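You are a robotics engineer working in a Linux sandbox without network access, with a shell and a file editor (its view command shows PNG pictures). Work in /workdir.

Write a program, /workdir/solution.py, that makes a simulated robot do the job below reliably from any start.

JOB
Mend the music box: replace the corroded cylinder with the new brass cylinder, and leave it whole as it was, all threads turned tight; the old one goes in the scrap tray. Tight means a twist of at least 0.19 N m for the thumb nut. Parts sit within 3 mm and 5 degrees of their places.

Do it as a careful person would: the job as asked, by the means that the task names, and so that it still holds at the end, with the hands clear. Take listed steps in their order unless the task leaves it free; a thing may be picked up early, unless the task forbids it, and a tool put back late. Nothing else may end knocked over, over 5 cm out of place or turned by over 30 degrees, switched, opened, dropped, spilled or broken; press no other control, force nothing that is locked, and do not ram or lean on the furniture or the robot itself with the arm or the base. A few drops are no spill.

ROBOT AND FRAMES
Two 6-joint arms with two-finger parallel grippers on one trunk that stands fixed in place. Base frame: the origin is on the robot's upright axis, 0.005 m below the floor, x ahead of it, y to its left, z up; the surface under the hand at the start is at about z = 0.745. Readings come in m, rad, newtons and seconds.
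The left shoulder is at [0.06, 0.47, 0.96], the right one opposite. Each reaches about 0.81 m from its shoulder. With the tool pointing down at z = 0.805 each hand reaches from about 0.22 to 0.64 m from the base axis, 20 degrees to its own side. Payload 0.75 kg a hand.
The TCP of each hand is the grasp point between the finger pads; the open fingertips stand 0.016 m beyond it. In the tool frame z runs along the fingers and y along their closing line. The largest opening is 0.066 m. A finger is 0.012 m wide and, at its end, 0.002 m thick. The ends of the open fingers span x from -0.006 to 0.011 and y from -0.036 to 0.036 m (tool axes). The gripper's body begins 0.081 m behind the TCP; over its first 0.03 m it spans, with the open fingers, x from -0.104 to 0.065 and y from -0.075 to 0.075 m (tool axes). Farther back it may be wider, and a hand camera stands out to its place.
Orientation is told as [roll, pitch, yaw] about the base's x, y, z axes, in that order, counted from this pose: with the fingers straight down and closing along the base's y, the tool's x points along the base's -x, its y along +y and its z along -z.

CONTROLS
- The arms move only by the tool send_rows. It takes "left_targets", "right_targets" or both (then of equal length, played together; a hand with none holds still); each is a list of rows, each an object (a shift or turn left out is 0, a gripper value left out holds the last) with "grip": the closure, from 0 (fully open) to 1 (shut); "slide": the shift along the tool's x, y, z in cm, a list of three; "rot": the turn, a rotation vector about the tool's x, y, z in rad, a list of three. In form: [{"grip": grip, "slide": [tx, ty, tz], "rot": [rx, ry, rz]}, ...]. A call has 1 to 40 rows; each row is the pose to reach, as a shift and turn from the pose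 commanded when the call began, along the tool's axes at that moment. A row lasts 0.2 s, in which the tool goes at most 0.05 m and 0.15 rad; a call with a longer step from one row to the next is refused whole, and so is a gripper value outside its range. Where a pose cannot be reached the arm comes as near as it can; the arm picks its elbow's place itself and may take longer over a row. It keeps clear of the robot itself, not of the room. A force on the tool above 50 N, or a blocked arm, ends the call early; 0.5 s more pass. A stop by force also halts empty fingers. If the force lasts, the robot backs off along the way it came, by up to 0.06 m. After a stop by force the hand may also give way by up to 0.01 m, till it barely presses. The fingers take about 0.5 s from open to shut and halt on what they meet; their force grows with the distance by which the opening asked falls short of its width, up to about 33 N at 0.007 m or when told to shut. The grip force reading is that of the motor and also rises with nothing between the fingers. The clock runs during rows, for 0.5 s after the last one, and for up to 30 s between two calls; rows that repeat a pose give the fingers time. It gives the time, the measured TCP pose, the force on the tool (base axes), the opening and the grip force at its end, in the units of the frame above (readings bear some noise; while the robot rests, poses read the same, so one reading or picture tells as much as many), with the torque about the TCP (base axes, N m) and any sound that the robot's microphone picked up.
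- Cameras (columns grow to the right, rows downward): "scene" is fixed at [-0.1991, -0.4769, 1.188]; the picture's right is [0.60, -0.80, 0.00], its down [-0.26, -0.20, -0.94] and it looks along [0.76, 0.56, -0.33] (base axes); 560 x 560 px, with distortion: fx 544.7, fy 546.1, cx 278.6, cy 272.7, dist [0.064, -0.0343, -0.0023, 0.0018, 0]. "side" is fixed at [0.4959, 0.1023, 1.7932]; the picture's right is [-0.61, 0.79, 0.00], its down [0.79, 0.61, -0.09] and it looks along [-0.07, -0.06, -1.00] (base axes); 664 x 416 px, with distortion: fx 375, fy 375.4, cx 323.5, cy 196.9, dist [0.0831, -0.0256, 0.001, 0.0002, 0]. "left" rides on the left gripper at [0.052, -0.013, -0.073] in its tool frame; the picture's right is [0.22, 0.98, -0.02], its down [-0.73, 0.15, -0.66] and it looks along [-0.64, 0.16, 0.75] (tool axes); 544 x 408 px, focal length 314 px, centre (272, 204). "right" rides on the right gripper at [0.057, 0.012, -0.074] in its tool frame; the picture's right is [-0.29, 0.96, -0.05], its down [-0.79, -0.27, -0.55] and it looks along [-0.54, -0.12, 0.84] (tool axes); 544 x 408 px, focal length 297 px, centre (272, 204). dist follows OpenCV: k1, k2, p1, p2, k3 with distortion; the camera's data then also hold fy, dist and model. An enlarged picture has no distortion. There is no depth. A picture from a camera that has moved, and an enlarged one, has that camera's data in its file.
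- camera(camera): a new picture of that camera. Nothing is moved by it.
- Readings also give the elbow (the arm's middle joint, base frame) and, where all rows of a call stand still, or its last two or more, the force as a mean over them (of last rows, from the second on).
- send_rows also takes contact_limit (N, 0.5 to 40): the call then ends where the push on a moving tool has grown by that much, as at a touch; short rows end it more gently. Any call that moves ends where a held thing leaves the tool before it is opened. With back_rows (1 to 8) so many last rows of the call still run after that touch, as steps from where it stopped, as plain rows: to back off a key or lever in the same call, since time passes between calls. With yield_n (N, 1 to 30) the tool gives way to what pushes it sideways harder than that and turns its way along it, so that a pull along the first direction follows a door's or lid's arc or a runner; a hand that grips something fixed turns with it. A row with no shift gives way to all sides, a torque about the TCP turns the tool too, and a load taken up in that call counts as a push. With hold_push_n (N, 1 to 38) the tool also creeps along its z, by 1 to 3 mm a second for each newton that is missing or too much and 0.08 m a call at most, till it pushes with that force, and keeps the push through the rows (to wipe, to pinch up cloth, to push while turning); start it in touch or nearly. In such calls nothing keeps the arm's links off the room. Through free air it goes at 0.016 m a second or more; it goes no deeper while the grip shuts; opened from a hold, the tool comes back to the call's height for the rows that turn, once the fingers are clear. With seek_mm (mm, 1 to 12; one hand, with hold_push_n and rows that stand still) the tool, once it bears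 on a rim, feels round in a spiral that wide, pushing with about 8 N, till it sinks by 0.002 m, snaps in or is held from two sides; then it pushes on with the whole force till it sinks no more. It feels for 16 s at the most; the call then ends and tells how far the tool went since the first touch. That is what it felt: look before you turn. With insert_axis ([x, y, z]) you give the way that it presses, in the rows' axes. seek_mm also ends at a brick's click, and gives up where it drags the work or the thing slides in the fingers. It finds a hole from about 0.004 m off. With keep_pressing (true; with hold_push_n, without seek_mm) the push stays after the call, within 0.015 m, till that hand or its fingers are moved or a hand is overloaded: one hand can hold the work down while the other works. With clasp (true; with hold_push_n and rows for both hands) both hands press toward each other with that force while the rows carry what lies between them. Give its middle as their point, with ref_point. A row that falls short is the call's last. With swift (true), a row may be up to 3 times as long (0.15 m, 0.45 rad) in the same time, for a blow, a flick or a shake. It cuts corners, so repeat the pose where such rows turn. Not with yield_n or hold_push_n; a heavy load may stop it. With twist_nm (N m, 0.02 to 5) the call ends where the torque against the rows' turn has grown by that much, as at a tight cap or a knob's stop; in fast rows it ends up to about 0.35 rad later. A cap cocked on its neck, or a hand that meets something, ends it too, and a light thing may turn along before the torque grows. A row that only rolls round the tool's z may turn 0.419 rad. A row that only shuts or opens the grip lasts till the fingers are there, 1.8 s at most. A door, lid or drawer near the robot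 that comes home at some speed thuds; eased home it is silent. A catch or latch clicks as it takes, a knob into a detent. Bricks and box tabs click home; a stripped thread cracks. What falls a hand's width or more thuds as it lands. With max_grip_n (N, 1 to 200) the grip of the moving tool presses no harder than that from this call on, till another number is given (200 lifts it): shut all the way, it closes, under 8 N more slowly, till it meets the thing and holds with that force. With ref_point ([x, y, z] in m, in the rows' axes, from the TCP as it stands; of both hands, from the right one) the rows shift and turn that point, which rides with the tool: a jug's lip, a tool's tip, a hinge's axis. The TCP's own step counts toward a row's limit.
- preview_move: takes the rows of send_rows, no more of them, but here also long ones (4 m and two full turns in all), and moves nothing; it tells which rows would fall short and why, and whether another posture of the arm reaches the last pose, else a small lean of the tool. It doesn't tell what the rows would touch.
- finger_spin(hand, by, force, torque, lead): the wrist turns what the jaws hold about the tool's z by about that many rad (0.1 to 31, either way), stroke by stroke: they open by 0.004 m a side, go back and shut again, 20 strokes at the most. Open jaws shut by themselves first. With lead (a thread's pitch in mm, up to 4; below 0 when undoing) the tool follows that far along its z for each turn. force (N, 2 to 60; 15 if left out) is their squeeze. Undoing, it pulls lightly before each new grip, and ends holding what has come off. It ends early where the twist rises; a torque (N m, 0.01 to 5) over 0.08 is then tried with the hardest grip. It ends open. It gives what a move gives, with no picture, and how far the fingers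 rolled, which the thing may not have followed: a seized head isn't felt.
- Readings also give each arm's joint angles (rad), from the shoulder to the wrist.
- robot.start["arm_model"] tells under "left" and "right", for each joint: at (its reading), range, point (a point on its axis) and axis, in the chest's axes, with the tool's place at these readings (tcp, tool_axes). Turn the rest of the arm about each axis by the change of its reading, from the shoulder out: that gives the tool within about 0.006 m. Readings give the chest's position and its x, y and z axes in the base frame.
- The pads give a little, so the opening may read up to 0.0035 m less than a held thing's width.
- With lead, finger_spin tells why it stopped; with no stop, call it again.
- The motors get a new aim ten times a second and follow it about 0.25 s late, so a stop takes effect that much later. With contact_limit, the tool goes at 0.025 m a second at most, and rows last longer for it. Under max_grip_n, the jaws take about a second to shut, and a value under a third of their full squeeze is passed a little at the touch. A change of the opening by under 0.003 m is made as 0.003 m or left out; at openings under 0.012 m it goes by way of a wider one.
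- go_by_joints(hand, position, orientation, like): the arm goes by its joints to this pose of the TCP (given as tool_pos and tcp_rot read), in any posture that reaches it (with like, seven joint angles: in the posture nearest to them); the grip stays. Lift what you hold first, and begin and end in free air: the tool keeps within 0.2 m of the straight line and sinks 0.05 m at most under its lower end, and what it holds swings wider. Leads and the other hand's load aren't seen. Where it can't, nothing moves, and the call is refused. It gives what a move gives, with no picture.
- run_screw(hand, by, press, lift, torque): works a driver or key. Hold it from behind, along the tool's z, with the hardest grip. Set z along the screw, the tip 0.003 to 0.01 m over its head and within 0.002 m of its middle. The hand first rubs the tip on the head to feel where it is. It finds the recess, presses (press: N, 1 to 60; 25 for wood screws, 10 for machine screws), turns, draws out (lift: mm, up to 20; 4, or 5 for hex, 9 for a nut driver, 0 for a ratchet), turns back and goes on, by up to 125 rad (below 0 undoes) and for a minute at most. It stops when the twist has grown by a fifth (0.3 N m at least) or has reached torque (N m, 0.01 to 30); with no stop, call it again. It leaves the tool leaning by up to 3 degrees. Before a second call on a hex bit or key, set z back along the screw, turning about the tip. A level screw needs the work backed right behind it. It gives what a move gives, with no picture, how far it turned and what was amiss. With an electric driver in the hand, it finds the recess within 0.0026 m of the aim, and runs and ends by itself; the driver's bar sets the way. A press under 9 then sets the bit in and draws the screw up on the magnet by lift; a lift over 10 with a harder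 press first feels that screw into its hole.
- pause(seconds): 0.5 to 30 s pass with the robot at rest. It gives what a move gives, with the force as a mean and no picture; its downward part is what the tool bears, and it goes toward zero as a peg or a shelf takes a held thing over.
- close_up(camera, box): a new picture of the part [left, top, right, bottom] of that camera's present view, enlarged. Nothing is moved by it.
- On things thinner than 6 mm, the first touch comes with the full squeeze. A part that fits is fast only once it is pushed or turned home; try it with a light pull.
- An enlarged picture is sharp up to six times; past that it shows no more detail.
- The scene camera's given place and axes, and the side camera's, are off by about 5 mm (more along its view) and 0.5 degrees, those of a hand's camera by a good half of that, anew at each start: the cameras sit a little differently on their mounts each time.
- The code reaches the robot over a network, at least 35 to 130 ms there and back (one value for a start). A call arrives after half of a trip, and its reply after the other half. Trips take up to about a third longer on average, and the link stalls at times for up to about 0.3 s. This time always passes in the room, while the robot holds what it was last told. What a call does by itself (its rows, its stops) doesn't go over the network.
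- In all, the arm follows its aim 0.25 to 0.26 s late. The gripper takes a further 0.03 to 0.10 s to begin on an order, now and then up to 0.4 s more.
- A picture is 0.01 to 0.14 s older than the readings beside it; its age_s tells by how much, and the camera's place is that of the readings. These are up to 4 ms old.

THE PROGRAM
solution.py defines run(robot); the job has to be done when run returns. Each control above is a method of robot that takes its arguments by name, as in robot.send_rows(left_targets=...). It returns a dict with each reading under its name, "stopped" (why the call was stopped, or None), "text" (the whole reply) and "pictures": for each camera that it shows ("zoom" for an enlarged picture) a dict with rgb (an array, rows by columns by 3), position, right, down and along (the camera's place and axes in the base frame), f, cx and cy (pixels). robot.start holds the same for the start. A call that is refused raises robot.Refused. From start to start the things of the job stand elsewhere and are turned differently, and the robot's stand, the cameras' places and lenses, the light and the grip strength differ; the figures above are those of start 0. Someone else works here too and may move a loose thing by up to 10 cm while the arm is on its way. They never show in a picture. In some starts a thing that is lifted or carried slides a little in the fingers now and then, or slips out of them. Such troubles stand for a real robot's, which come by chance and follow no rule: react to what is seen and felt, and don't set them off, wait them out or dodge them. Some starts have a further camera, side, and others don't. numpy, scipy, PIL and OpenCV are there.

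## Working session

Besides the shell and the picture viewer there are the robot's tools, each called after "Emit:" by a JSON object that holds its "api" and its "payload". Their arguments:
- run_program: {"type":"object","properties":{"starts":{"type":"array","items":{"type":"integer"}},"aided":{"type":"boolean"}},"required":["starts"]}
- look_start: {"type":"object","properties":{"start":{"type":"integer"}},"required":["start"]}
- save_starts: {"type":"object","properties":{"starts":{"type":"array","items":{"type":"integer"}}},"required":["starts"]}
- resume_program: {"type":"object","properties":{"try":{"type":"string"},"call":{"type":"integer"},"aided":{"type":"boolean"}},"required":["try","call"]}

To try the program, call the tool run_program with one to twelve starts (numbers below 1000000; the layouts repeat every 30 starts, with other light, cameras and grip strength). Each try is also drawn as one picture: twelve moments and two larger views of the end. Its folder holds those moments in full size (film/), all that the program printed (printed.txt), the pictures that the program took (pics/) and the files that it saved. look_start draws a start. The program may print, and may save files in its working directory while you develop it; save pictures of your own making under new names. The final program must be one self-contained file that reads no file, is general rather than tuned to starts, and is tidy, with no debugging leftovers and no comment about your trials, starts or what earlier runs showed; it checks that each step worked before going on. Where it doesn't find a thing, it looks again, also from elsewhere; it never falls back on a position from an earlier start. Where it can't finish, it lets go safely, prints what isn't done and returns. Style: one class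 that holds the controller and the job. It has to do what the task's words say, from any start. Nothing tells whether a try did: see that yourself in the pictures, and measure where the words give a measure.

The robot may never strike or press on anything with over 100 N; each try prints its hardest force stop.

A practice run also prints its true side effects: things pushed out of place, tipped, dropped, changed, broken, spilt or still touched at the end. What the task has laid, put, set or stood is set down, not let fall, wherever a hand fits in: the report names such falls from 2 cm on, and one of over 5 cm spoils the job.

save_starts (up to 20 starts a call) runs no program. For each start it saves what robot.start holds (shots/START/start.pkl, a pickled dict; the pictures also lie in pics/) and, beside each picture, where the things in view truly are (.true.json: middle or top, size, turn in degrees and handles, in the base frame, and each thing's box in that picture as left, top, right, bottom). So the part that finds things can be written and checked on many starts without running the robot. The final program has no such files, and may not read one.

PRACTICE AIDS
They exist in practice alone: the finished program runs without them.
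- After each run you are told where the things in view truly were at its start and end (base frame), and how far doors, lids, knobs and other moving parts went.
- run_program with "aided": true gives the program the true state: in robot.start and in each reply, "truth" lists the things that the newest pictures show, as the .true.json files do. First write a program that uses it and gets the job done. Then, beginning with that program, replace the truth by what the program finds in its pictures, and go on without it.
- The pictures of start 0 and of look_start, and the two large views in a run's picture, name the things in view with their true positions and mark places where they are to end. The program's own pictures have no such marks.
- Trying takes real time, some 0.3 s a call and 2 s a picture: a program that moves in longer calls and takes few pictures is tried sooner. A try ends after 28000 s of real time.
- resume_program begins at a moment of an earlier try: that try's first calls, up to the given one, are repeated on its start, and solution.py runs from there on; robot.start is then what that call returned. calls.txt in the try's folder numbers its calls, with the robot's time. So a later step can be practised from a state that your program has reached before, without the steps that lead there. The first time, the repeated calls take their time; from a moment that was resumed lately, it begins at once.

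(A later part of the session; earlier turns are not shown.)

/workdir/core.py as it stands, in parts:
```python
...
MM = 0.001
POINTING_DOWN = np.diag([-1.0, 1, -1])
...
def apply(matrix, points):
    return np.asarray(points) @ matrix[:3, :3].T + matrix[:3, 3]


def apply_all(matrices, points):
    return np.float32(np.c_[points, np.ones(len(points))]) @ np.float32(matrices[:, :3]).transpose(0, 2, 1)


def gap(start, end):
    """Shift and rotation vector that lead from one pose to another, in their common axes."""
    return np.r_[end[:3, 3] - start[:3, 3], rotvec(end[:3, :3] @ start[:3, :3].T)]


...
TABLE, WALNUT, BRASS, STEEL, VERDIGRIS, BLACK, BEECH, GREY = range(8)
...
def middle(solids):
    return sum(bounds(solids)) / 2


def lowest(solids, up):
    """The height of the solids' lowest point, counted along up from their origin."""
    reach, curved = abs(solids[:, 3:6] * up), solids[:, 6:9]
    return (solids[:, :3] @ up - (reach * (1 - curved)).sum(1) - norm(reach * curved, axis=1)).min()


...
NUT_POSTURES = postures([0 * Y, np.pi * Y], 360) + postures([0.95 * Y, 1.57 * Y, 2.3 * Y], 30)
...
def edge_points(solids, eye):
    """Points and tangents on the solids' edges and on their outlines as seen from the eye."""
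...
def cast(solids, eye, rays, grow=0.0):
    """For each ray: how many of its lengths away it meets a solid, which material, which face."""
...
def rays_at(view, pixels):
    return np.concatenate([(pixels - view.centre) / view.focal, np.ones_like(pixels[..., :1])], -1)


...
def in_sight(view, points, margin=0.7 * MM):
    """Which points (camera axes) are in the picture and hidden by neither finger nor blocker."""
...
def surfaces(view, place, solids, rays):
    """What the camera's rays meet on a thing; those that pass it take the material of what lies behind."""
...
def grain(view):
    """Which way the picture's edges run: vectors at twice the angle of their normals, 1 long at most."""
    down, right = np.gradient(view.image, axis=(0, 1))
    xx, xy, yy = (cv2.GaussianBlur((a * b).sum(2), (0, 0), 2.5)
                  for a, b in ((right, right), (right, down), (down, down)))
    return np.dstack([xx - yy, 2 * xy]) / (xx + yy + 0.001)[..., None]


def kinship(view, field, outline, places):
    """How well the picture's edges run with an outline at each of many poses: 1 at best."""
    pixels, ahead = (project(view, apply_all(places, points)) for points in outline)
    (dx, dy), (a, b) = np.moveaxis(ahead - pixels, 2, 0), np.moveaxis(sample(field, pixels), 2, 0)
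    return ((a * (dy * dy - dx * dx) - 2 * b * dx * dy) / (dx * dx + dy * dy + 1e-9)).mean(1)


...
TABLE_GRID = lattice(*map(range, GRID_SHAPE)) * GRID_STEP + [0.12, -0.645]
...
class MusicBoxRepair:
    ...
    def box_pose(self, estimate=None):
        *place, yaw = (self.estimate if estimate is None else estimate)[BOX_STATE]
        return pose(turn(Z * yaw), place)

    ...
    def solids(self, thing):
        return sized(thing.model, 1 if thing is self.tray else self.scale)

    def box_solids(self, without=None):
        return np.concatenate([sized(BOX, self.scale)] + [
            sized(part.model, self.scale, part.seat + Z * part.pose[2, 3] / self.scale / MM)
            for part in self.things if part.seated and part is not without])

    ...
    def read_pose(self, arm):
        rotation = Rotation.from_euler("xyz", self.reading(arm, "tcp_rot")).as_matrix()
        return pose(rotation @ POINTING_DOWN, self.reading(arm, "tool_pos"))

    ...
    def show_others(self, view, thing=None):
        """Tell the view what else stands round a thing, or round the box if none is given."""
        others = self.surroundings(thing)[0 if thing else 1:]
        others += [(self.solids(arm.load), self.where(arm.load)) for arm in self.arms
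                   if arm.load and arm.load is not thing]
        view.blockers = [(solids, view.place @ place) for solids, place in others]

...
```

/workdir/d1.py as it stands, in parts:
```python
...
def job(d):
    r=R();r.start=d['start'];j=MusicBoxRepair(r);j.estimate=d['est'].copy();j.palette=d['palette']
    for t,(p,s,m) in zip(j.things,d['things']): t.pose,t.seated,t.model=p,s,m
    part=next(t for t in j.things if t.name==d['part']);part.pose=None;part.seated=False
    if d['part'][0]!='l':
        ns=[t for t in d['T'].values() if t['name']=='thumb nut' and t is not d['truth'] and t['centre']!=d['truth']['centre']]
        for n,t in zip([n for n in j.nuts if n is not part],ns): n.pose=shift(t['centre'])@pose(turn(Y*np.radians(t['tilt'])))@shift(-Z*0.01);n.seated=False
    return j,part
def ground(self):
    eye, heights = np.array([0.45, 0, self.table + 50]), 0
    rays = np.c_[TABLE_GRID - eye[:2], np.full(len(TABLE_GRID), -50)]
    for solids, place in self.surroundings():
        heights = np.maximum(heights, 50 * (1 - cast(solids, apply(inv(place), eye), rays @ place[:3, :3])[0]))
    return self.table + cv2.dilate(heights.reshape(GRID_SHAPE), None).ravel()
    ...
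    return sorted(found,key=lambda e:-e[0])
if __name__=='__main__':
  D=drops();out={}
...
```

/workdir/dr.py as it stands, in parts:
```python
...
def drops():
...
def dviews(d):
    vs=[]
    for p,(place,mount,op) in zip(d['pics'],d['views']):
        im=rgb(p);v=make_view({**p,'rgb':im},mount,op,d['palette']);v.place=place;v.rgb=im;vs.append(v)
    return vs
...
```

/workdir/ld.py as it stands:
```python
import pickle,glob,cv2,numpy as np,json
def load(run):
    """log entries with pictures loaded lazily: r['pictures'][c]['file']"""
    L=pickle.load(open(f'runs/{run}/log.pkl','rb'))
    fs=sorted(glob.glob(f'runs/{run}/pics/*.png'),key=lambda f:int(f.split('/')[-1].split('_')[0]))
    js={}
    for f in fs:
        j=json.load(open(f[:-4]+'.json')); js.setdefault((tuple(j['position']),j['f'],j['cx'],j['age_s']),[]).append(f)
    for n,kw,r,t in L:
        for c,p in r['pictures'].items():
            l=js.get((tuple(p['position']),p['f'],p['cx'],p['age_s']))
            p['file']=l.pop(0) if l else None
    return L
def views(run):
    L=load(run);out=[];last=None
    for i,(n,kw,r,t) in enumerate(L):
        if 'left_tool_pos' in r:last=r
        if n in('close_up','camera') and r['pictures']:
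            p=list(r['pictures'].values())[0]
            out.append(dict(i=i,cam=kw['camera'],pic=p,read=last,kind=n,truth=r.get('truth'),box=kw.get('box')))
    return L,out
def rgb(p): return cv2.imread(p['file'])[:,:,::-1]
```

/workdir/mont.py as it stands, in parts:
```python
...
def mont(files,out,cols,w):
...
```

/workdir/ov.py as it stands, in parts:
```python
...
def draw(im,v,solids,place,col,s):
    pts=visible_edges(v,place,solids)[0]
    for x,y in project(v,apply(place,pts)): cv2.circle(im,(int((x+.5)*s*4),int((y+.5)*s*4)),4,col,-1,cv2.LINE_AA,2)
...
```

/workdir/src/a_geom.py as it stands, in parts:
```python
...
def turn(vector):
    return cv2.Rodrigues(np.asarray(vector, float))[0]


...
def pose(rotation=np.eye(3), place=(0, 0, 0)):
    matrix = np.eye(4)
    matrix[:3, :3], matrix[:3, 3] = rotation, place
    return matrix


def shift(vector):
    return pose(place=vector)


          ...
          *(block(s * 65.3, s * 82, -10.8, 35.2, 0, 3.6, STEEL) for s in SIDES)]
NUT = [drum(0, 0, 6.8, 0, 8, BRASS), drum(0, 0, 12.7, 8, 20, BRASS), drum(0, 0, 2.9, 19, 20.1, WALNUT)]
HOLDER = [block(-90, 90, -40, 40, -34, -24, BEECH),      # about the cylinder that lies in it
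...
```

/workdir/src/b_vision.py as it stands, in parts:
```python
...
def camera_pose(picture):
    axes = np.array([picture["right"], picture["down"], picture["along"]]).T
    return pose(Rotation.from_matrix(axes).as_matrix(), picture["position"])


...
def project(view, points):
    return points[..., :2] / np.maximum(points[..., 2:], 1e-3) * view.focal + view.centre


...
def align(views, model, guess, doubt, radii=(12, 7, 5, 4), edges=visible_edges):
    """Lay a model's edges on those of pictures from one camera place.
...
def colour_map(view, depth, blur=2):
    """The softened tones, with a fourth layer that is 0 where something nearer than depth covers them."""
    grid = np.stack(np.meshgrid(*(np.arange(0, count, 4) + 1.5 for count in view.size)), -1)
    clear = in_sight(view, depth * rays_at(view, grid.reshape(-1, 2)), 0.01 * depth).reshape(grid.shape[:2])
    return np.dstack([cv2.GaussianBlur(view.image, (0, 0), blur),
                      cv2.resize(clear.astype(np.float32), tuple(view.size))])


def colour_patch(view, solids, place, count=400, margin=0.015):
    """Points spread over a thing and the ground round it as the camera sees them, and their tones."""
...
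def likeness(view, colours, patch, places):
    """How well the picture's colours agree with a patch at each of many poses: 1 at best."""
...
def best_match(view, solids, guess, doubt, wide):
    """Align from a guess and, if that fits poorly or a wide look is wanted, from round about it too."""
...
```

View /workdir/v/a.png

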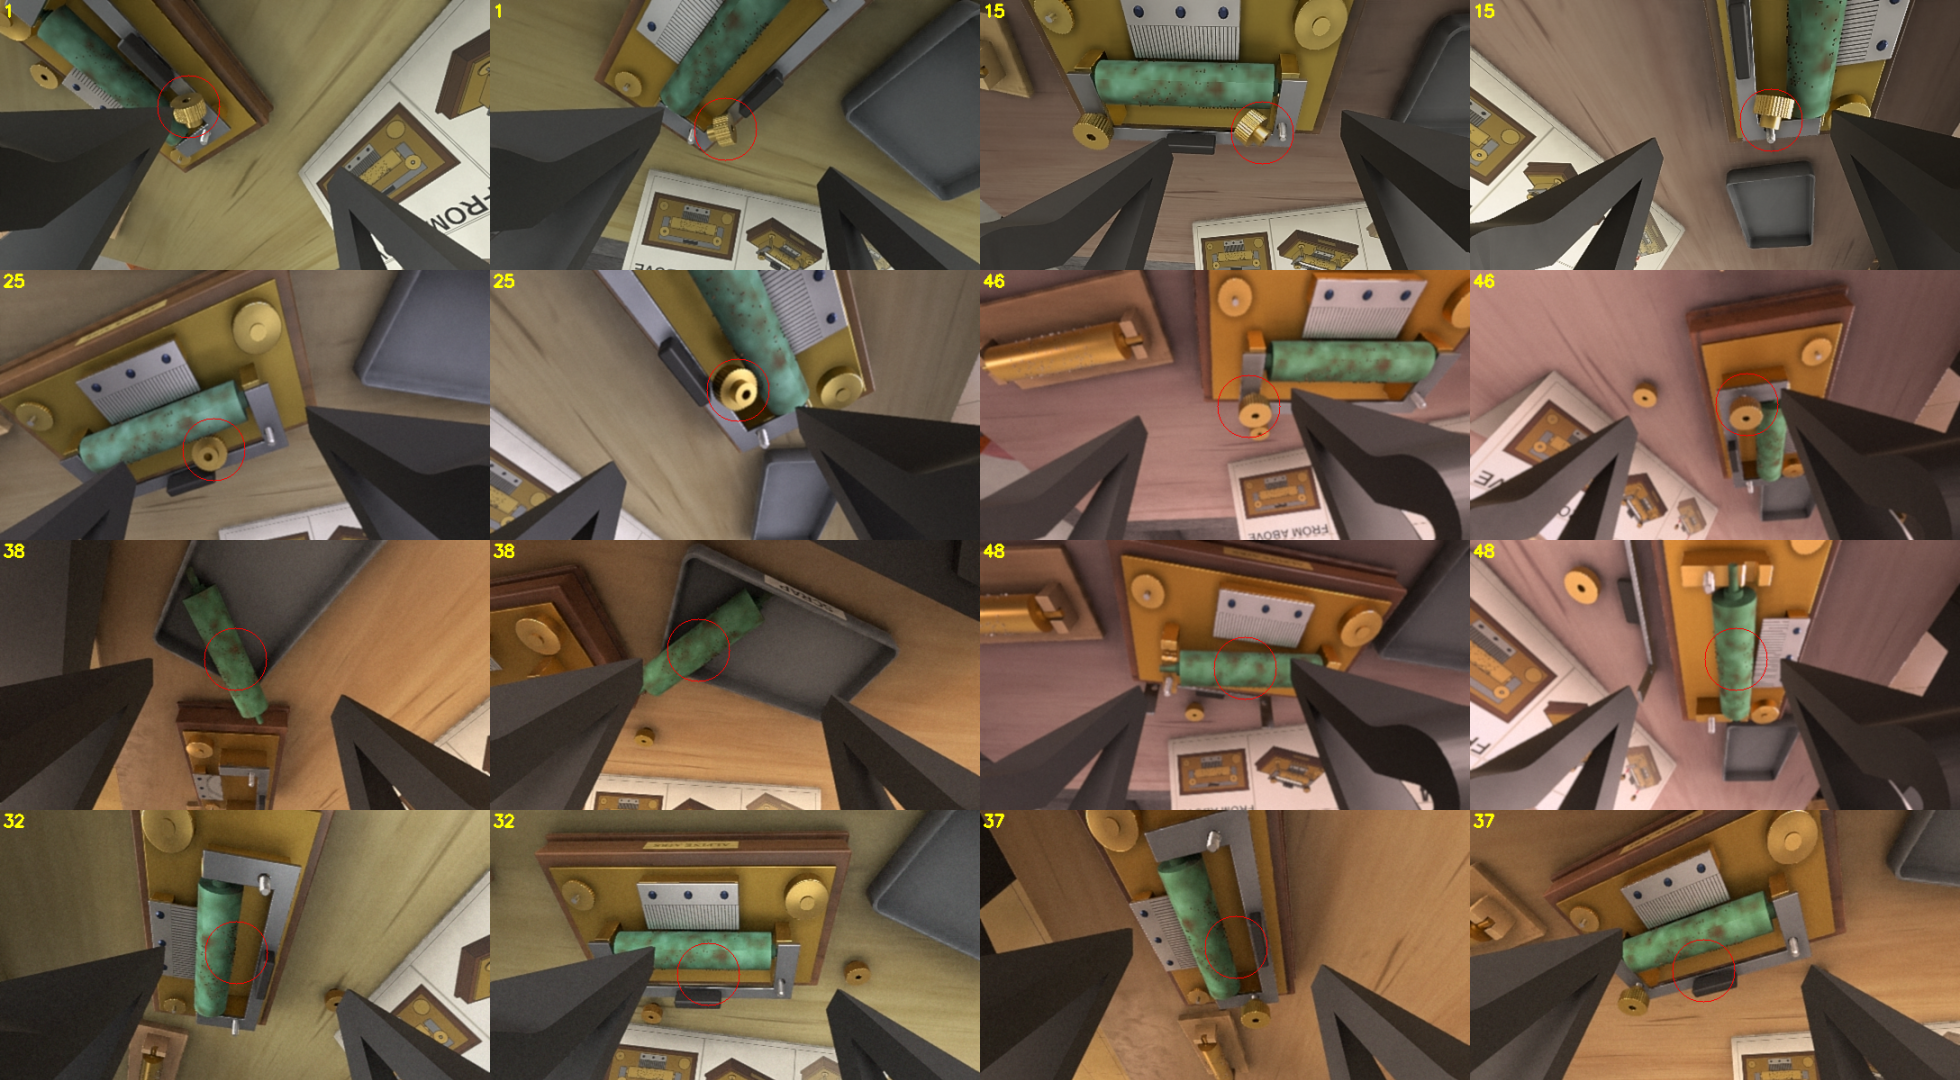

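```bash
cd /workdir && export OMP_NUM_THREADS=1 OPENBLAS_NUM_THREADS=1 && cat > d3.py <<'E'
from d1 import *
def F(e): return '[%.1f %.1f %.1f|%.1f %.1f %.1f]' % (*e[:3] * 1e3, *np.degrees(e[3:]))
D=drops()
for k in (0,15,25,30,40,46):
    d=D[k];j,part=job(d);vs=dviews(d);L=load(d['run']);b=d['T']['music box']
    print(k,'box est',j.estimate[24:],'true',b['centre'],b['foot_top_z'],np.radians(b['yaw']),b['size'][0]/0.239)
    for v,p,i in list(zip(vs,d['pics'],d['idx']))[:2]:
        j.show_others(v);g=v.place@j.box_pose();m=best_match(v,j.box_solids(),g,[0.015]*3+[0.05,0.05,0.08],False)
        a=j.arms[L[i][1]['camera']=='right'];j.readings=L[i-1][2]
        print('  ',a.name,'%.2f'%m.share,F(gap(np.eye(4),inv(g)@m.place)),'pic vs reading',F(gap(j.read_pose(a)@a.mount,camera_pose(p))),p['age_s'],'left_tool_pos' in L[i][2])
E
python3 d3.py
```

```text
0 box est [ 0.509  0.144  0.729 -0.237  0.939] true [0.507, 0.145, 0.773] [0.731, 0.815] -0.24434609527920614 0.9372384937238494
   left 0.65 [0.2 -0.2 0.1|-0.1 0.0 0.2] pic vs reading [-0.1 0.1 -0.1|-0.1 -0.0 0.0] 0.028 False
   left 0.62 [2.1 0.5 -2.6|0.1 -0.5 -0.1] pic vs reading [0.1 -0.2 0.3|-0.0 0.0 -0.1] 0.032 False
15 box est [ 0.349 -0.13   0.746 -1.592  1.037] true [0.35, -0.124, 0.794] [0.747, 0.841] -1.5882496193148399 1.0460251046025104
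   right 0.64 [-0.2 -0.6 0.1|0.1 0.1 0.4] pic vs reading [0.1 -0.2 0.4|0.0 0.1 0.1] 0.048 False
   right 0.63 [1.4 0.4 1.9|0.5 -0.5 -0.0] pic vs reading [-0.0 -0.1 0.1|0.0 -0.0 0.0] 0.032 False
25 box est [ 0.462 -0.08   0.744 -1.358  1.06 ] true [0.462, -0.079, 0.789] [0.742, 0.837] -1.3439035240356338 1.0711297071129708
   right 0.61 [1.7 -0.4 1.1|0.4 0.0 0.2] pic vs reading [-0.2 -0.1 0.1|-0.0 0.0 -0.0] 0.046 False
   right 0.55 [2.6 0.3 2.9|0.7 -0.7 -0.1] pic vs reading [-0.0 0.2 0.1|-0.1 0.0 0.0] 0.036 False
30 box est [ 0.424  0.144  0.747 -1.3    0.991] true [0.417, 0.153, 0.793] [0.748, 0.837] -1.2915436464758039 0.9916317991631799
   left 0.62 [-0.2 1.3 6.3|0.4 -0.4 -0.3] pic vs reading [0.0 -0.2 0.1|-0.0 0.0 0.0] 0.033 False
   left 0.63 [2.3 -2.3 3.6|0.1 -0.5 0.1] pic vs reading [-0.1 0.1 -0.2|0.0 -0.1 0.1] 0.033 False
40 box est [ 0.452 -0.007  0.745 -1.312  0.976] true [0.439, -0.005, 0.789] [0.745, 0.833] -1.3089969389957472 0.9790794979079499
   left 0.56 [1.0 -0.1 2.4|0.4 0.1 -0.4] pic vs reading [0.1 0.3 0.1|-0.0 0.0 0.0] 0.029 False
   left 0.63 [2.9 0.4 1.2|0.8 -0.8 -0.1] pic vs reading [-0.2 0.1 0.3|-0.0 0.1 -0.1] 0.028 False
46 box est [ 0.39  -0.129  0.73  -1.833  1.044] true [0.385, -0.133, 0.777] [0.73, 0.824] -1.8325957145940461 1.0502092050209206
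   right 0.62 [1.4 -1.5 -0.1|0.2 -0.3 -0.1] pic vs reading [-0.2 0.2 -0.5|-0.1 -0.1 0.0] 0.046 False
   right 0.51 [-0.4 -0.4 1.7|0.8 -0.1 0.4] pic vs reading [-0.2 -0.2 -0.4|-0.0 -0.2 0.0] 0.048 False
```

```bash
cd /workdir && export OMP_NUM_THREADS=1 OPENBLAS_NUM_THREADS=1 && (python3 d1.py a 0 1 5 6 10 11 15 16 21 25 26 30 31 35 36 40 41 45 46 8 9 19 23 24 29 34 38 39 48 49 > v/a.txt 2>&1 & python3 d1.py b 7 12 17 22 27 32 37 42 47 > v/b.txt 2>&1; wait); cat > d4.py <<'E'
from d1 import *
D=drops();C={**pickle.load(open('v/ca.pkl','rb')),**pickle.load(open('v/cb.pkl','rb'))}
def merit(v,solids,m):
    if not hasattr(v,'col'): v.col=colour_map(v,0.13,3)
    c=likeness(v,v.col,colour_patch(v,solids,m.place),m.place[None])[0]
    return max(0,(0.3+c)*m.share**2*np.sqrt(m.amount))
for k in map(int,sys.argv[1:]):
    d=D[k];j,part=job(d);vs=dviews(d)[:2];solids=j.solids(part);c=middle(solids);b=d['T']['music box']
    T=np.array(d['truth']['centre'])+j.estimate[24:27]-[*b['centre'][:2],b['foot_top_z'][0]]
    ax=0 if part in (j.old,j.new) else 2
    for v in vs: j.show_others(v,part)
    out=[];done=[]
    for m,p,n,i in C[k]:
        if any(norm(apply(p,c)-apply(q,c))<0.01 and p[:3,ax]@q[:3,ax]>0.95 for q in done): continue
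        done.append(p)
        if len(done)>25:break
        A,B=vs[i],vs[1-i];doubt=[0.005]*3+[0.1]*3
        mb=best_match(B,solids,B.place@p,doubt,False);pb=inv(B.place)@mb.place
        ma=align([A],solids,A.place@pb,doubt);pa=inv(A.place)@ma.place
        dis=norm(apply(pa,c)-apply(pb,c));ang=norm(pa[:3,ax]-pb[:3,ax])
        s=np.sqrt(merit(A,solids,ma)*merit(B,solids,mb))/(1+(dis/0.008)**2+(ang/0.3)**2)
        out.append((s,ma.share,mb.share,dis*1e3,np.degrees(ang),norm(apply(pa,c)-T)*1e3,np.degrees(np.arccos(pa[2,ax]))))
    print(k,d['part'][:3],d['truth']['tilt'],' | '.join('%.2f q%.2f %.2f d%.0f a%.0f e%.0f t%.0f'%o for o in sorted(out)[::-1][:4]),flush=True)
E
python3 d4.py 0 1 5 6 10 11 15 16 21 25 26 30 31 35 36 40 41 45 46 > v/a.txt 2>&1 & python3 d4.py 8 9 19 23 24 29 34 38 39 48 49 7 12 17 22 27 32 37 42 47 > v/b.txt 2>&1; wait; cat v/a.txt v/b.txt
```

```text
0 lef 0 1.51 q0.60 0.60 d1 a0 e2 t3 | 1.50 q0.60 0.57 d1 a0 e8 t180 | 1.01 q0.52 0.51 d1 a1 e4 t55 | 1.00 q0.56 0.50 d3 a1 e6 t49
1 rig 90 0.42 q0.27 0.47 d0 a1 e16 t176 | 0.39 q0.32 0.39 d2 a1 e7 t85 | 0.31 q0.29 0.41 d1 a2 e185 t120 | 0.30 q0.55 0.16 d1 a1 e73 t123
5 lef 0 1.78 q0.61 0.61 d1 a0 e8 t179 | 1.60 q0.61 0.61 d1 a0 e3 t2 | 1.27 q0.58 0.51 d1 a0 e6 t48 | 1.27 q0.56 0.52 d1 a1 e5 t49
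6 rig 180 0.70 q0.58 0.35 d2 a1 e249 t53 | 0.64 q0.47 0.50 d3 a1 e253 t88 | 0.64 q0.38 0.38 d1 a1 e114 t136 | 0.56 q0.46 0.47 d3 a2 e252 t28
10 lef 180 1.51 q0.61 0.56 d1 a1 e185 t1 | 1.01 q0.60 0.47 d1 a1 e189 t174 | 0.95 q0.45 0.55 d3 a1 e190 t174 | 0.69 q0.48 0.40 d2 a0 e185 t132
11 rig 0 1.59 q0.61 0.61 d2 a0 e3 t3 | 1.55 q0.59 0.59 d2 a1 e9 t179 | 1.26 q0.58 0.51 d2 a1 e4 t50 | 1.23 q0.58 0.49 d1 a0 e6 t47
15 lef 126 0.68 q0.53 0.31 d3 a1 e64 t130 | 0.55 q0.35 0.41 d1 a1 e3 t174 | 0.37 q0.33 0.29 d1 a0 e53 t161 | 0.34 q0.37 0.24 d2 a2 e56 t19
16 rig 180 2.99 q0.75 0.75 d1 a0 e3 t179 | 2.31 q0.71 0.65 d1 a0 e8 t0 | 2.11 q0.68 0.61 d1 a1 e3 t87 | 2.03 q0.64 0.63 d2 a1 e4 t159
21 rig 180 0.64 q0.39 0.48 d4 a2 e169 t14 | 0.53 q0.37 0.35 d1 a0 e174 t169 | 0.53 q0.39 0.37 d2 a0 e168 t130 | 0.35 q0.34 0.29 d3 a1 e182 t158
25 lef 152 1.20 q0.52 0.48 d2 a2 e5 t15 | 1.04 q0.51 0.42 d2 a0 e5 t175 | 0.96 q0.49 0.38 d1 a1 e9 t132 | 0.73 q0.42 0.40 d1 a2 e6 t86
26 rig 90 1.85 q0.66 0.67 d3 a1 e3 t92 | 0.79 q0.47 0.43 d2 a1 e5 t58 | 0.55 q0.35 0.48 d3 a1 e7 t144 | 0.54 q0.38 0.43 d2 a1 e6 t86
30 lef 0 1.85 q0.63 0.62 d3 a1 e11 t179 | 1.82 q0.64 0.63 d3 a1 e2 t2 | 1.34 q0.58 0.54 d3 a1 e5 t47 | 1.28 q0.58 0.54 d4 a1 e8 t49
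31 rig 0 2.02 q0.63 0.60 d3 a1 e2 t1 | 1.33 q0.58 0.48 d3 a0 e10 t131 | 1.25 q0.58 0.44 d2 a1 e5 t174 | 1.18 q0.60 0.44 d4 a2 e2 t47
35 lef 0 2.12 q0.62 0.61 d1 a0 e6 t179 | 2.06 q0.63 0.62 d1 a0 e6 t2 | 1.71 q0.59 0.56 d0 a0 e6 t50 | 1.62 q0.59 0.53 d0 a0 e6 t50
36 rig 0 2.64 q0.72 0.61 d2 a1 e4 t2 | 1.79 q0.63 0.56 d3 a2 e5 t174 | 1.74 q0.57 0.55 d3 a1 e9 t131 | 1.38 q0.55 0.49 d2 a1 e4 t79
40 lef 0 1.57 q0.59 0.59 d1 a0 e10 t178 | 1.52 q0.62 0.58 d0 a1 e2 t4 | 1.19 q0.55 0.54 d1 a0 e5 t52 | 1.17 q0.55 0.54 d1 a1 e5 t54
41 rig 90 1.61 q0.67 0.57 d3 a1 e3 t91 | 0.87 q0.49 0.52 d3 a1 e4 t102 | 0.74 q0.49 0.39 d1 a1 e3 t161 | 0.67 q0.43 0.51 d5 a1 e4 t156
45 lef 0 1.60 q0.60 0.58 d2 a1 e8 t179 | 1.54 q0.60 0.58 d2 a0 e3 t6 | 1.30 q0.58 0.50 d1 a0 e4 t50 | 1.26 q0.57 0.51 d2 a1 e6 t51
46 rig 0 1.52 q0.57 0.55 d2 a1 e9 t174 | 0.99 q0.54 0.40 d1 a1 e84 t9 | 0.86 q0.60 0.37 d4 a1 e7 t47 | 0.82 q0.58 0.56 d2 a1 e135 t132
8 cor 0 4.90 q0.73 0.70 d0 a0 e2 t90 | 3.43 q0.73 0.60 d3 a2 e2 t91 | 2.22 q0.56 0.59 d4 a3 e13 t90 | 2.04 q0.72 0.54 d7 a3 e1 t89
9 bra 13 2.45 q0.64 0.62 d2 a1 e3 t85 | 2.28 q0.62 0.64 d3 a3 e5 t83 | 2.00 q0.62 0.60 d2 a7 e5 t83 | 1.92 q0.62 0.62 d4 a3 e3 t83
19 bra 45 3.93 q0.74 0.75 d2 a1 e5 t90 | 1.91 q0.56 0.54 d1 a2 e8 t91 | 1.31 q0.48 0.57 d2 a6 e40 t95 | 0.65 q0.37 0.54 d4 a1 e96 t98
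23 cor 0 3.23 q0.71 0.63 d1 a1 e2 t89 | 1.85 q0.68 0.52 d5 a1 e4 t87 | 1.78 q0.73 0.56 d7 a2 e2 t87 | 1.67 q0.59 0.47 d2 a4 e22 t86
24 bra 0 2.21 q0.67 0.57 d2 a1 e4 t88 | 1.72 q0.66 0.53 d3 a4 e5 t88 | 1.65 q0.64 0.57 d4 a4 e4 t90 | 1.54 q0.55 0.54 d2 a3 e10 t89
29 bra 45 1.39 q0.58 0.56 d4 a4 e4 t93 | 1.32 q0.59 0.53 d4 a0 e10 t88 | 1.31 q0.53 0.59 d4 a3 e11 t88 | 1.29 q0.58 0.52 d4 a3 e4 t93
34 bra 0 1.31 q0.53 0.54 d3 a2 e8 t89 | 1.00 q0.53 0.50 d5 a3 e7 t88 | 0.86 q0.50 0.50 d5 a4 e10 t86 | 0.77 q0.52 0.49 d6 a2 e14 t88
38 cor 40 4.97 q0.74 0.71 d2 a1 e3 t103 | 4.84 q0.74 0.71 d3 a0 e3 t103 | 4.82 q0.74 0.69 d2 a0 e3 t103 | 2.40 q0.73 0.55 d6 a4 e5 t101
39 bra 0 2.02 q0.58 0.61 d1 a3 e2 t91 | 1.81 q0.61 0.59 d3 a1 e11 t92 | 1.42 q0.56 0.53 d2 a4 e13 t98 | 1.10 q0.44 0.52 d1 a2 e20 t80
48 cor 79 4.18 q0.76 0.66 d3 a1 e1 t92 | 3.86 q0.66 0.69 d3 a2 e3 t92 | 3.85 q0.75 0.65 d3 a1 e1 t92 | 2.33 q0.53 0.58 d1 a2 e9 t96
49 bra 23 1.63 q0.60 0.54 d4 a2 e0 t90 | 1.53 q0.54 0.58 d4 a3 e4 t89 | 0.94 q0.49 0.51 d6 a3 e5 t88 | 0.93 q0.49 0.55 d6 a6 e4 t92
7 bri 49 2.97 q0.63 0.58 d2 a1 e2 t49 | 1.83 q0.60 0.49 d3 a5 e44 t53 | 0.79 q0.40 0.34 d2 a2 e8 t73 | 0.70 q0.29 0.40 d2 a1 e129 t4
12 bri 162 2.43 q0.62 0.59 d4 a1 e3 t160 | 0.93 q0.50 0.41 d5 a1 e14 t20 | 0.66 q0.39 0.41 d4 a6 e22 t154 | 0.63 q0.41 0.49 d7 a1 e18 t18
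17 bri 162 2.43 q0.63 0.60 d3 a2 e2 t161 | 1.24 q0.49 0.46 d3 a2 e14 t19 | 0.98 q0.51 0.46 d6 a5 e38 t125 | 0.93 q0.50 0.34 d1 a1 e219 t1
22 bri 0 3.74 q0.70 0.60 d2 a1 e2 t1 | 1.47 q0.43 0.54 d3 a2 e46 t7 | 1.01 q0.38 0.50 d3 a3 e42 t26 | 0.72 q0.42 0.34 d1 a0 e149 t164
27 bri 162 2.06 q0.61 0.56 d3 a1 e5 t161 | 1.09 q0.49 0.43 d3 a2 e51 t164 | 0.95 q0.45 0.40 d2 a1 e35 t166 | 0.83 q0.43 0.33 d2 a2 e43 t117
32 bri 0 4.09 q0.62 0.65 d3 a0 e8 t0 | 2.95 q0.65 0.51 d3 a2 e16 t178 | 2.39 q0.60 0.51 d2 a9 e7 t0 | 1.54 q0.43 0.51 d3 a4 e48 t2
37 bri 0 5.19 q0.66 0.68 d2 a1 e1 t1 | 5.15 q0.66 0.66 d2 a3 e1 t1 | 1.66 q0.55 0.53 d5 a3 e46 t5 | 1.43 q0.53 0.54 d6 a1 e48 t3
42 bri 0 0.52 q0.41 0.24 d2 a4 e220 t104 | 0.44 q0.44 0.24 d5 a9 e178 t21 | 0.28 q0.30 0.22 d3 a2 e232 t12 | 0.18 q0.38 0.16 d4 a3 e217 t103
47 bri 97 1.10 q0.44 0.49 d3 a1 e33 t49 | 1.00 q0.50 0.46 d4 a2 e14 t86 | 0.91 q0.44 0.42 d1 a2 e190 t33 | 0.83 q0.45 0.46 d5 a1 e11 t93
```

```bash
cd /workdir && export OMP_NUM_THREADS=1 OPENBLAS_NUM_THREADS=1 && sed -i 's/drum(0, 0, 2.9, 19, 20.1, WALNUT)/drum(0, 0, 2.9, -0.1, 20.1, WALNUT)/' src/a_geom.py && ./mk.sh devlog.py && cat > d5.py <<'E'
from d1 import *
from ov import draw
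D=drops();ims=[]
def merit(v,solids,m):
    if not hasattr(v,'col'): v.col=colour_map(v,0.13,3)
    c=likeness(v,v.col,colour_patch(v,solids,m.place),m.place[None])[0]
    return max(0,(0.3+c)*m.share**2*np.sqrt(m.amount)),c
rng=np.random.default_rng(0)
for k in map(int,sys.argv[1:]):
    d=D[k];j,part=job(d);part.model=NUT;vs=dviews(d)[:2];solids=j.solids(part);c=middle(solids);b=d['T']['music box']
    T=np.array(d['truth']['centre'])+j.estimate[24:27]-[*b['centre'][:2],b['foot_top_z'][0]]
    for v in vs:
        j.show_others(v,part);out=[]
        for s in range(0,360,15):
          for _ in range(3):
            p=pose(turn(Z*np.radians(s))@turn(Y*np.radians(d['truth']['tilt'])),T+rng.normal(size=3)*0.002)@shift(-c)
            m=align([v],solids,v.place@p,[0.005]*3+[0.1]*3,(6,4,3));out.append((*merit(v,solids,m),m.share,m.amount,s,m))
        o=max(out,key=lambda e:e[0]);print(k,'merit %.2f col %.2f share %.2f n %d spin %d'%o[:5])
        im=cv2.resize(v.rgb[:,:,::-1],None,fx=5,fy=5,interpolation=cv2.INTER_CUBIC);draw(im,v,solids,o[5].place,(255,255,0),5)
        ims.append(cv2.getRectSubPix(im,(400,400),tuple(map(float,project(v,apply(v.place,T))*5))))
mont(ims,'v/a.png',4,400)
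E
python3 d5.py 1 15 25 46
```

```text
1 merit 1.35 col 0.66 share 0.53 n 24 spin 135
1 merit 1.18 col 0.66 share 0.50 n 23 spin 135
15 merit 1.33 col 0.66 share 0.53 n 24 spin 255
15 merit 1.48 col 0.65 share 0.53 n 29 spin 255
25 merit 1.28 col 0.75 share 0.47 n 29 spin 0
25 merit 1.26 col 0.78 share 0.46 n 31 spin 0
46 merit 1.61 col 0.67 share 0.56 n 27 spin 180
46 merit 1.64 col 0.68 share 0.56 n 28 spin 0
```

View /workdir/v/a.png

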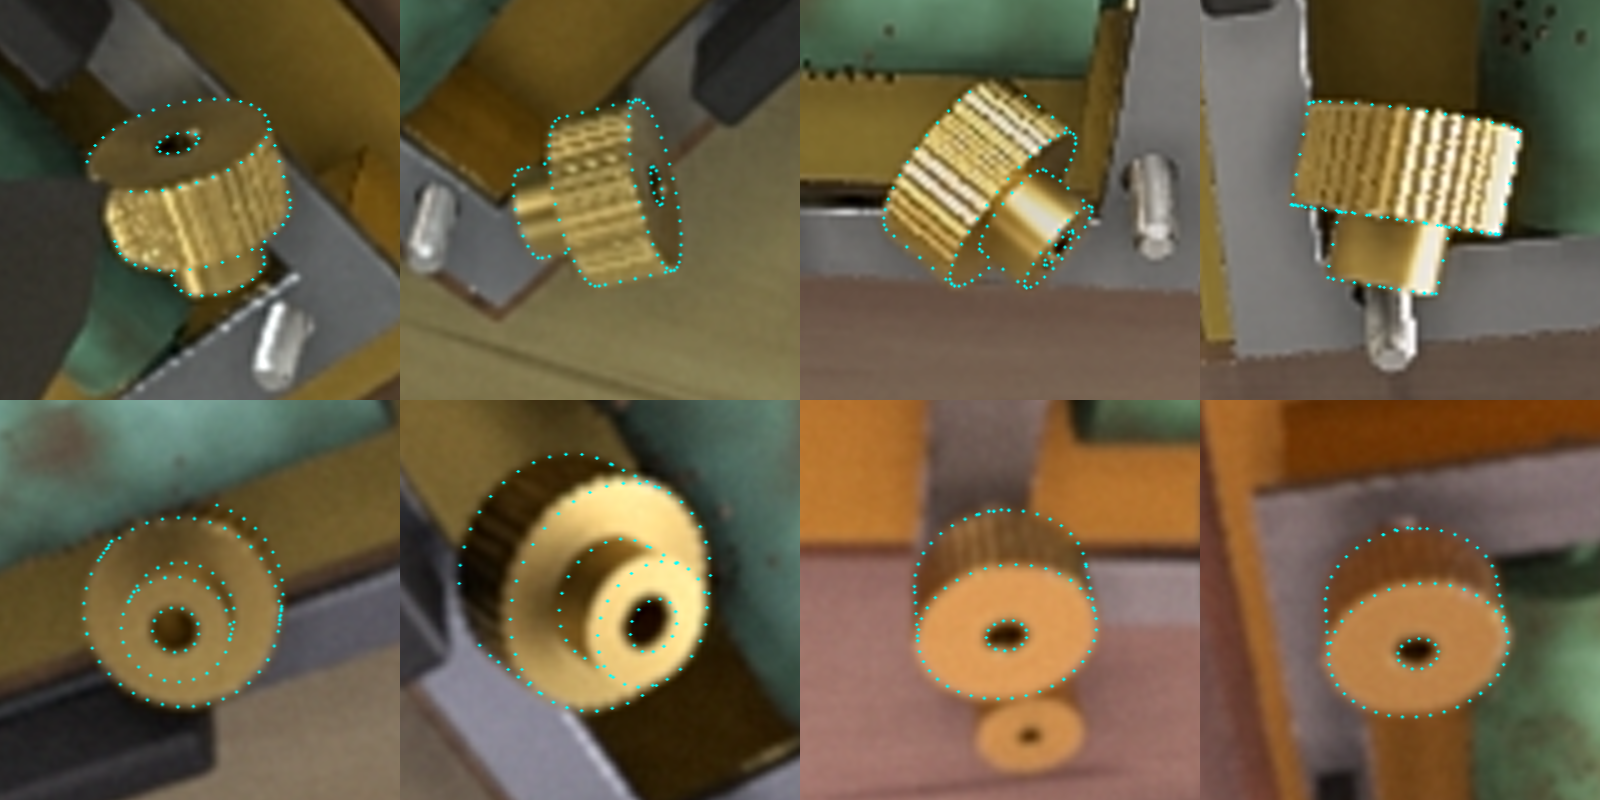

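```bash
cd /workdir && export OMP_NUM_THREADS=1 OPENBLAS_NUM_THREADS=1 && cat > d6.py <<'E'
from d1 import *
import core
def novelty(view):
    colours = colour_map(view, 0.13, blur=3)
    grid = np.stack(np.meshgrid(*(np.arange(0, count, 4) + 1.5 for count in view.size)), -1)
    rays = rays_at(view, grid.reshape(-1, 2))
    material = surfaces(view, view.blockers[0][1], view.blockers[0][0], rays)[1].reshape(grid.shape[:2])
    known = cv2.GaussianBlur(cv2.resize(view.palette[material] - view.palette[TABLE], tuple(view.size)), (0, 0), 3)
    colours[..., :3] -= known
    fresh = colours[..., 3].copy()
    for solids, place in view.blockers:
        points = apply(place, edge_points(solids, inv(place)[:3, 3])[0])
        for pixel in project(view, points[in_sight(view, points, -0.3 * MM)]):
            cv2.circle(fresh, np.int32(pixel), 5, 0, -1)
    return colours, grain(view) * fresh[..., None]
def coarse(view,solids,places):
    posture, up = places[0, :3, :3], places[0, 2, :3]
    places = np.float32(view.place) @ places
    seen=in_sight(view, apply_all(places, [middle(solids)])[:, 0])
    points, tangents = edge_points(solids, up)
    on_top = np.flatnonzero(((tangents @ up) ** 2 < 0.5) & (cast(solids, up, points - up, -0.3 * MM)[0] > 0.999))
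    on_top = on_top[::len(on_top) // 100 + 1]
    outline = points[on_top], (points + MM * tangents)[on_top]
    patch = colour_patch(SimpleNamespace(palette=view.palette, blockers=[]), solids, pose(POINTING_DOWN @ posture, Z), 150, MARGIN)
    colours,field=view.nov
    ps=np.array_split(places, len(places) // 2000 + 1)
    return seen*np.concatenate([likeness(view, colours, patch, s) for s in ps]),seen*np.concatenate([kinship(view, field, outline, s) for s in ps])
MARGIN=0.015
if __name__=='__main__':
  D=drops();ims=[]
  for k in map(int,sys.argv[1:]):
    d=D[k];j,part=job(d);part.model=NUT;vs=dviews(d)[:2];solids=j.solids(part);c=middle(solids);b=d['T']['music box']
    off=j.estimate[24:27]-[*b['centre'][:2],b['foot_top_z'][0]];T=np.array(d['truth']['centre'])+off
    for n in j.nuts:
        if n is not part and not n.seated: n.pose=shift(off)@n.pose
    g=ground(j);cells=norm(TABLE_GRID-d['at'][:2],axis=1)<0.2;S=[]
    for v in vs:
        j.show_others(v,part);v.nov=novelty(v);s=[]
        for turns in NUT_POSTURES:
            places=np.repeat(turns[:,None],cells.sum(),1)
            places[...,:2,3]=TABLE_GRID[cells]-(turns[:,None,:2,:3]@c);places[...,2,3]=g[cells]-lowest(solids,turns[0,2,:3])
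            s.append(np.array(coarse(v,solids,places.reshape(-1,4,4))).reshape(2,len(turns),-1))
        S.append(np.concatenate(s,1))
        if k in(1,15,25):
            col=v.nov[0];ims.append(np.clip(128+200*(col[:300,:,2]-v.palette[0,2]),0,255).astype(np.uint8)[...,None].repeat(3,2));ims.append((255*norm(v.nov[1][:300],axis=2)).astype(np.uint8)[...,None].repeat(3,2))
    S=np.array(S);txt=''
    for name,sc in (('L0',S[0,0]),('L1',S[1,0]),('K0',S[0,1]),('K1',S[1,1]),('B0',S[0,0]+1.5*S[0,1]),('B1',S[1,0]+1.5*S[1,1]),('sum',(S[:,0]+1.5*S[:,1]).sum(0))):
        sc=sc.max(0).copy();P=TABLE_GRID[cells]
        for r in range(30):
            i=sc.argmax()
            if norm(P[i]-T[:2])<0.018:break
            sc[norm(P-P[i],axis=1)<0.025]=-9
        txt+=' %s r%d %.2f'%(name,r,sc[i])
    print(k,d['truth']['tilt'],txt,flush=True)
  if ims: mont(ims,'v/a.png',4,450)
E
python3 d6.py 1 15 25 46 31 36 0 5 6 > v/a.txt 2>&1 & python3 d6.py 10 11 16 21 26 30 35 40 41 45 > v/b.txt 2>&1; wait; cat v/a.txt v/b.txt
```

```text
1 90  L0 r25 0.12 L1 r0 0.63 K0 r27 0.13 K1 r29 -9.00 B0 r23 0.32 B1 r9 0.66 sum r18 0.71
15 126  L0 r0 0.48 L1 r2 0.23 K0 r22 0.16 K1 r11 0.21 B0 r4 0.56 B1 r8 0.41 sum r5 0.82
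25 152  L0 r0 0.59 L1 r0 0.39 K0 r29 -9.00 K1 r4 0.28 B0 r1 0.70 B1 r2 0.53 sum r1 1.01
46 0  L0 r0 0.59 L1 r0 0.30 K0 r28 0.14 K1 r9 0.22 B0 r2 0.60 B1 r18 0.26 sum r10 0.60
31 0  L0 r1 0.48 L1 r0 0.66 K0 r29 -9.00 K1 r12 0.35 B0 r12 0.52 B1 r0 1.02 sum r2 1.37
36 0  L0 r0 0.65 L1 r0 0.68 K0 r13 0.17 K1 r5 0.33 B0 r0 0.84 B1 r0 0.96 sum r0 1.58
0 0  L0 r0 0.53 L1 r2 0.48 K0 r0 0.55 K1 r0 0.59 B0 r0 1.28 B1 r0 1.28 sum r0 2.56
5 0  L0 r0 0.56 L1 r0 0.58 K0 r1 0.51 K1 r0 0.54 B0 r0 1.21 B1 r0 1.29 sum r0 2.40
6 180  L0 r0 0.66 L1 r29 -9.00 K0 r10 0.45 K1 r29 -9.00 B0 r0 1.11 B1 r29 -9.00 sum r9 1.11
10 180  L0 r0 0.64 L1 r29 -9.00 K0 r0 0.50 K1 r29 -9.00 B0 r0 1.15 B1 r29 -9.00 sum r0 1.15
11 0  L0 r0 0.56 L1 r0 0.53 K0 r0 0.56 K1 r0 0.63 B0 r0 1.32 B1 r0 1.25 sum r0 2.55
16 180  L0 r0 0.73 L1 r0 0.69 K0 r0 0.43 K1 r0 0.40 B0 r0 1.14 B1 r0 1.12 sum r0 1.99
21 180  L0 r29 -9.00 L1 r29 -9.00 K0 r29 -9.00 K1 r29 -9.00 B0 r13 0.32 B1 r29 -9.00 sum r23 0.32
26 90  L0 r0 0.45 L1 r0 0.62 K0 r3 0.29 K1 r1 0.32 B0 r0 0.82 B1 r0 1.04 sum r0 1.76
30 0  L0 r0 0.64 L1 r0 0.61 K0 r0 0.57 K1 r0 0.53 B0 r0 1.21 B1 r0 1.26 sum r0 2.29
35 0  L0 r0 0.64 L1 r0 0.64 K0 r1 0.53 K1 r0 0.57 B0 r0 1.39 B1 r0 1.44 sum r0 2.72
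40 0  L0 r0 0.52 L1 r0 0.51 K0 r1 0.28 K1 r0 0.53 B0 r0 0.87 B1 r0 1.15 sum r0 1.82
41 90  L0 r0 0.47 L1 r0 0.64 K0 r5 0.28 K1 r9 0.27 B0 r1 0.86 B1 r0 0.97 sum r0 1.72
45 0  L0 r0 0.59 L1 r0 0.63 K0 r0 0.61 K1 r2 0.55 B0 r0 1.32 B1 r0 1.28 sum r0 2.37
```

```bash
cd /workdir && export OMP_NUM_THREADS=1 OPENBLAS_NUM_THREADS=1 && python3 - <<'E'
import json,glob
for s in range(0,20,2):
    for f in glob.glob(f'shots/{s}/pics/*scene.true.json'):
        T=json.load(open(f));T=T if isinstance(T,list) else T['things']
        print(s,[(t['centre'],t['size'],t['yaw'],t['tilt'],t['foot_top_z']) for t in T if 'leaflet' in t['name']],[(t['centre'][:2],t['yaw']) for t in T if t['name']=='music box'])
E
cat m3.py | head -40; cat g1.py | head -40
```

```text
0 [([0.794, 0.071, 0.878], [0.42, 0.193, 0.265], -97.0, 0, [0.745, 1.01])] [([0.441, -0.006], -76.0)]
2 [] [([0.364, -0.039], -103.0)]
4 [] [([0.575, -0.173], -113.0)]
6 [([0.734, 0.129, 0.872], [0.42, 0.193, 0.265], -94.0, 0, [0.74, 1.005])] [([0.428, 0.026], -74.0)]
8 [] [([0.376, -0.057], -45.0)]
10 [([0.749, -0.149, 0.876], [0.42, 0.193, 0.265], -97.0, 0, [0.743, 1.008])] [([0.443, -0.147], -34.0)]
12 [] [([0.506, 0.147], -14.0)]
14 [] [([0.48, -0.104], -84.0)]
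16 [] [([0.435, -0.007], -79.0)]
18 [([0.699, 0.255, 0.881], [0.42, 0.193, 0.265], -86.0, 0, [0.748, 1.014])] [([0.419, 0.152], -75.0)]
import core,os
from m1 import *
core.dump_map=lambda *a:None
for run in sorted(r for r in os.listdir('runs') if r[:3] in('015','016')):
    M=maps(run);L=load(run);sur=M[[len(m[0]['sur'])>=4 for m in M].index(True)][0]['sur'];line=''
    for d,vs in M[:2]:
        j=MusicBoxRepair(SimpleNamespace(start=L[0][2]));j.estimate=d['est'];j.map_table(vs)
        f=lambda P:density(j.pale,0.04)[norm(TABLE_GRID-P[:2,3],axis=1).argmin()]
        mid=(abs(TABLE_GRID[:,1])<0.45)&(TABLE_GRID[:,0]>0.5)
        line+=' tray %.2f holder %.2f area %d (was %d) |'%(f(sur[3][1]),f(sur[1][1]),(j.pale&mid).sum(),(d['pale']&mid).sum())
    print(run[-2:],line)
import sys,pickle,time
from core import *
from ld import *
np.set_printoptions(precision=3,suppress=True,linewidth=200)
def surveyed(run):
    L,V=views(run);D=[d for d in pickle.load(open(f'runs/{run}/dump.pkl','rb')) if d['name']=='map'][0]
    T={}
    for n,kw,r,t in L: T.update({t['name']:t for t in r.get('truth') or []})
    vs=[];pal=tones(COLOURS)
    for v,(place,mount,op) in zip(V[6:],D['views']):
        w=make_view({**v['pic'],'rgb':rgb(v['pic'])},mount,op,pal);w.place=place;w.rgb=rgb(v['pic']);w.cam=v['cam'];vs.append(w)
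    return L,vs,T
if __name__=='__main__':
  for s in sys.argv[1:]:
    L,vs,T=surveyed('012_start'+s)
    j=MusicBoxRepair(SimpleNamespace(start=L[0][2]));j.estimate[26]=0.745
    cyl=sized(cylinder(BRASS),T['music box']['size'][0]/.24)
    for name,solids,period,z in(('music box',j.box_solids(),360,0),('brass cylinder',cyl,.025,)[:2]+(180,.025),('cylinder holder',np.r_[sized(HOLDER,T['music box']['size'][0]/.24),cyl],180,.034),('scrap tray',sized(tray(210,110),1),180,0)):
        t0=time.time();st=.02 if name[0] in'ms' else .01
        G=lattice(np.arange(.12,.8,st),np.arange(-.64,.64,st),np.radians(np.arange(0,period,15 if period>180 else 10)))
        places=np.tile(np.eye(4,dtype='f4'),(len(G),1,1));places[:,:3,:3]=Rotation.from_rotvec(G[:,2:]*Z).as_matrix();places[:,:2,3]=G[:,:2];places[:,2,3]=z+(.745 if name[0]=='m' else T['music box']['foot_top_z'][0])
        C=[]
        for i,v in enumerate(vs):
            DBG.clear()
            for (m,P),d in zip(search(v,solids,places),DBG):
                C.append((m,*d,i,norm(P[:2,3]-T[name]['centre'][:2])*1e3,wrap(np.degrees(heading(P[:3,0]))-T[name]['yaw'],period),P))
        C.sort(key=lambda c:-c[0])
        if name[0]=='m':
            for i,v in enumerate(vs):
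                c=([c for c in C if c[5]//3==i//3 and c[6]<70 and abs(c[7])<15] or C)[0];v.box=c[-1]
            v=vs[C[0][5]];tt=table_tone(v,solids,v.place@v.box);print(s,'tone',tt-v.palette[TABLE]);v.palette[TABLE]=tt
            for v in vs: v.blockers=[(solids,v.place@v.box)]
        ok=lambda c:c[6]<70 and abs(c[7])<15
        f=lambda c:'%.1f c%.2f q%.2f n%3d r%d v%d %3d/%4d'%c[:-1]
        print(s,name[:5],'%.0fs'%(time.time()-t0),'OK ' if ok(C[0]) else 'BAD',' ; '.join(f(c) for c in [c for c in C if ok(c)][:1]),'||',f([c for c in C if not ok(c)][0]))
```

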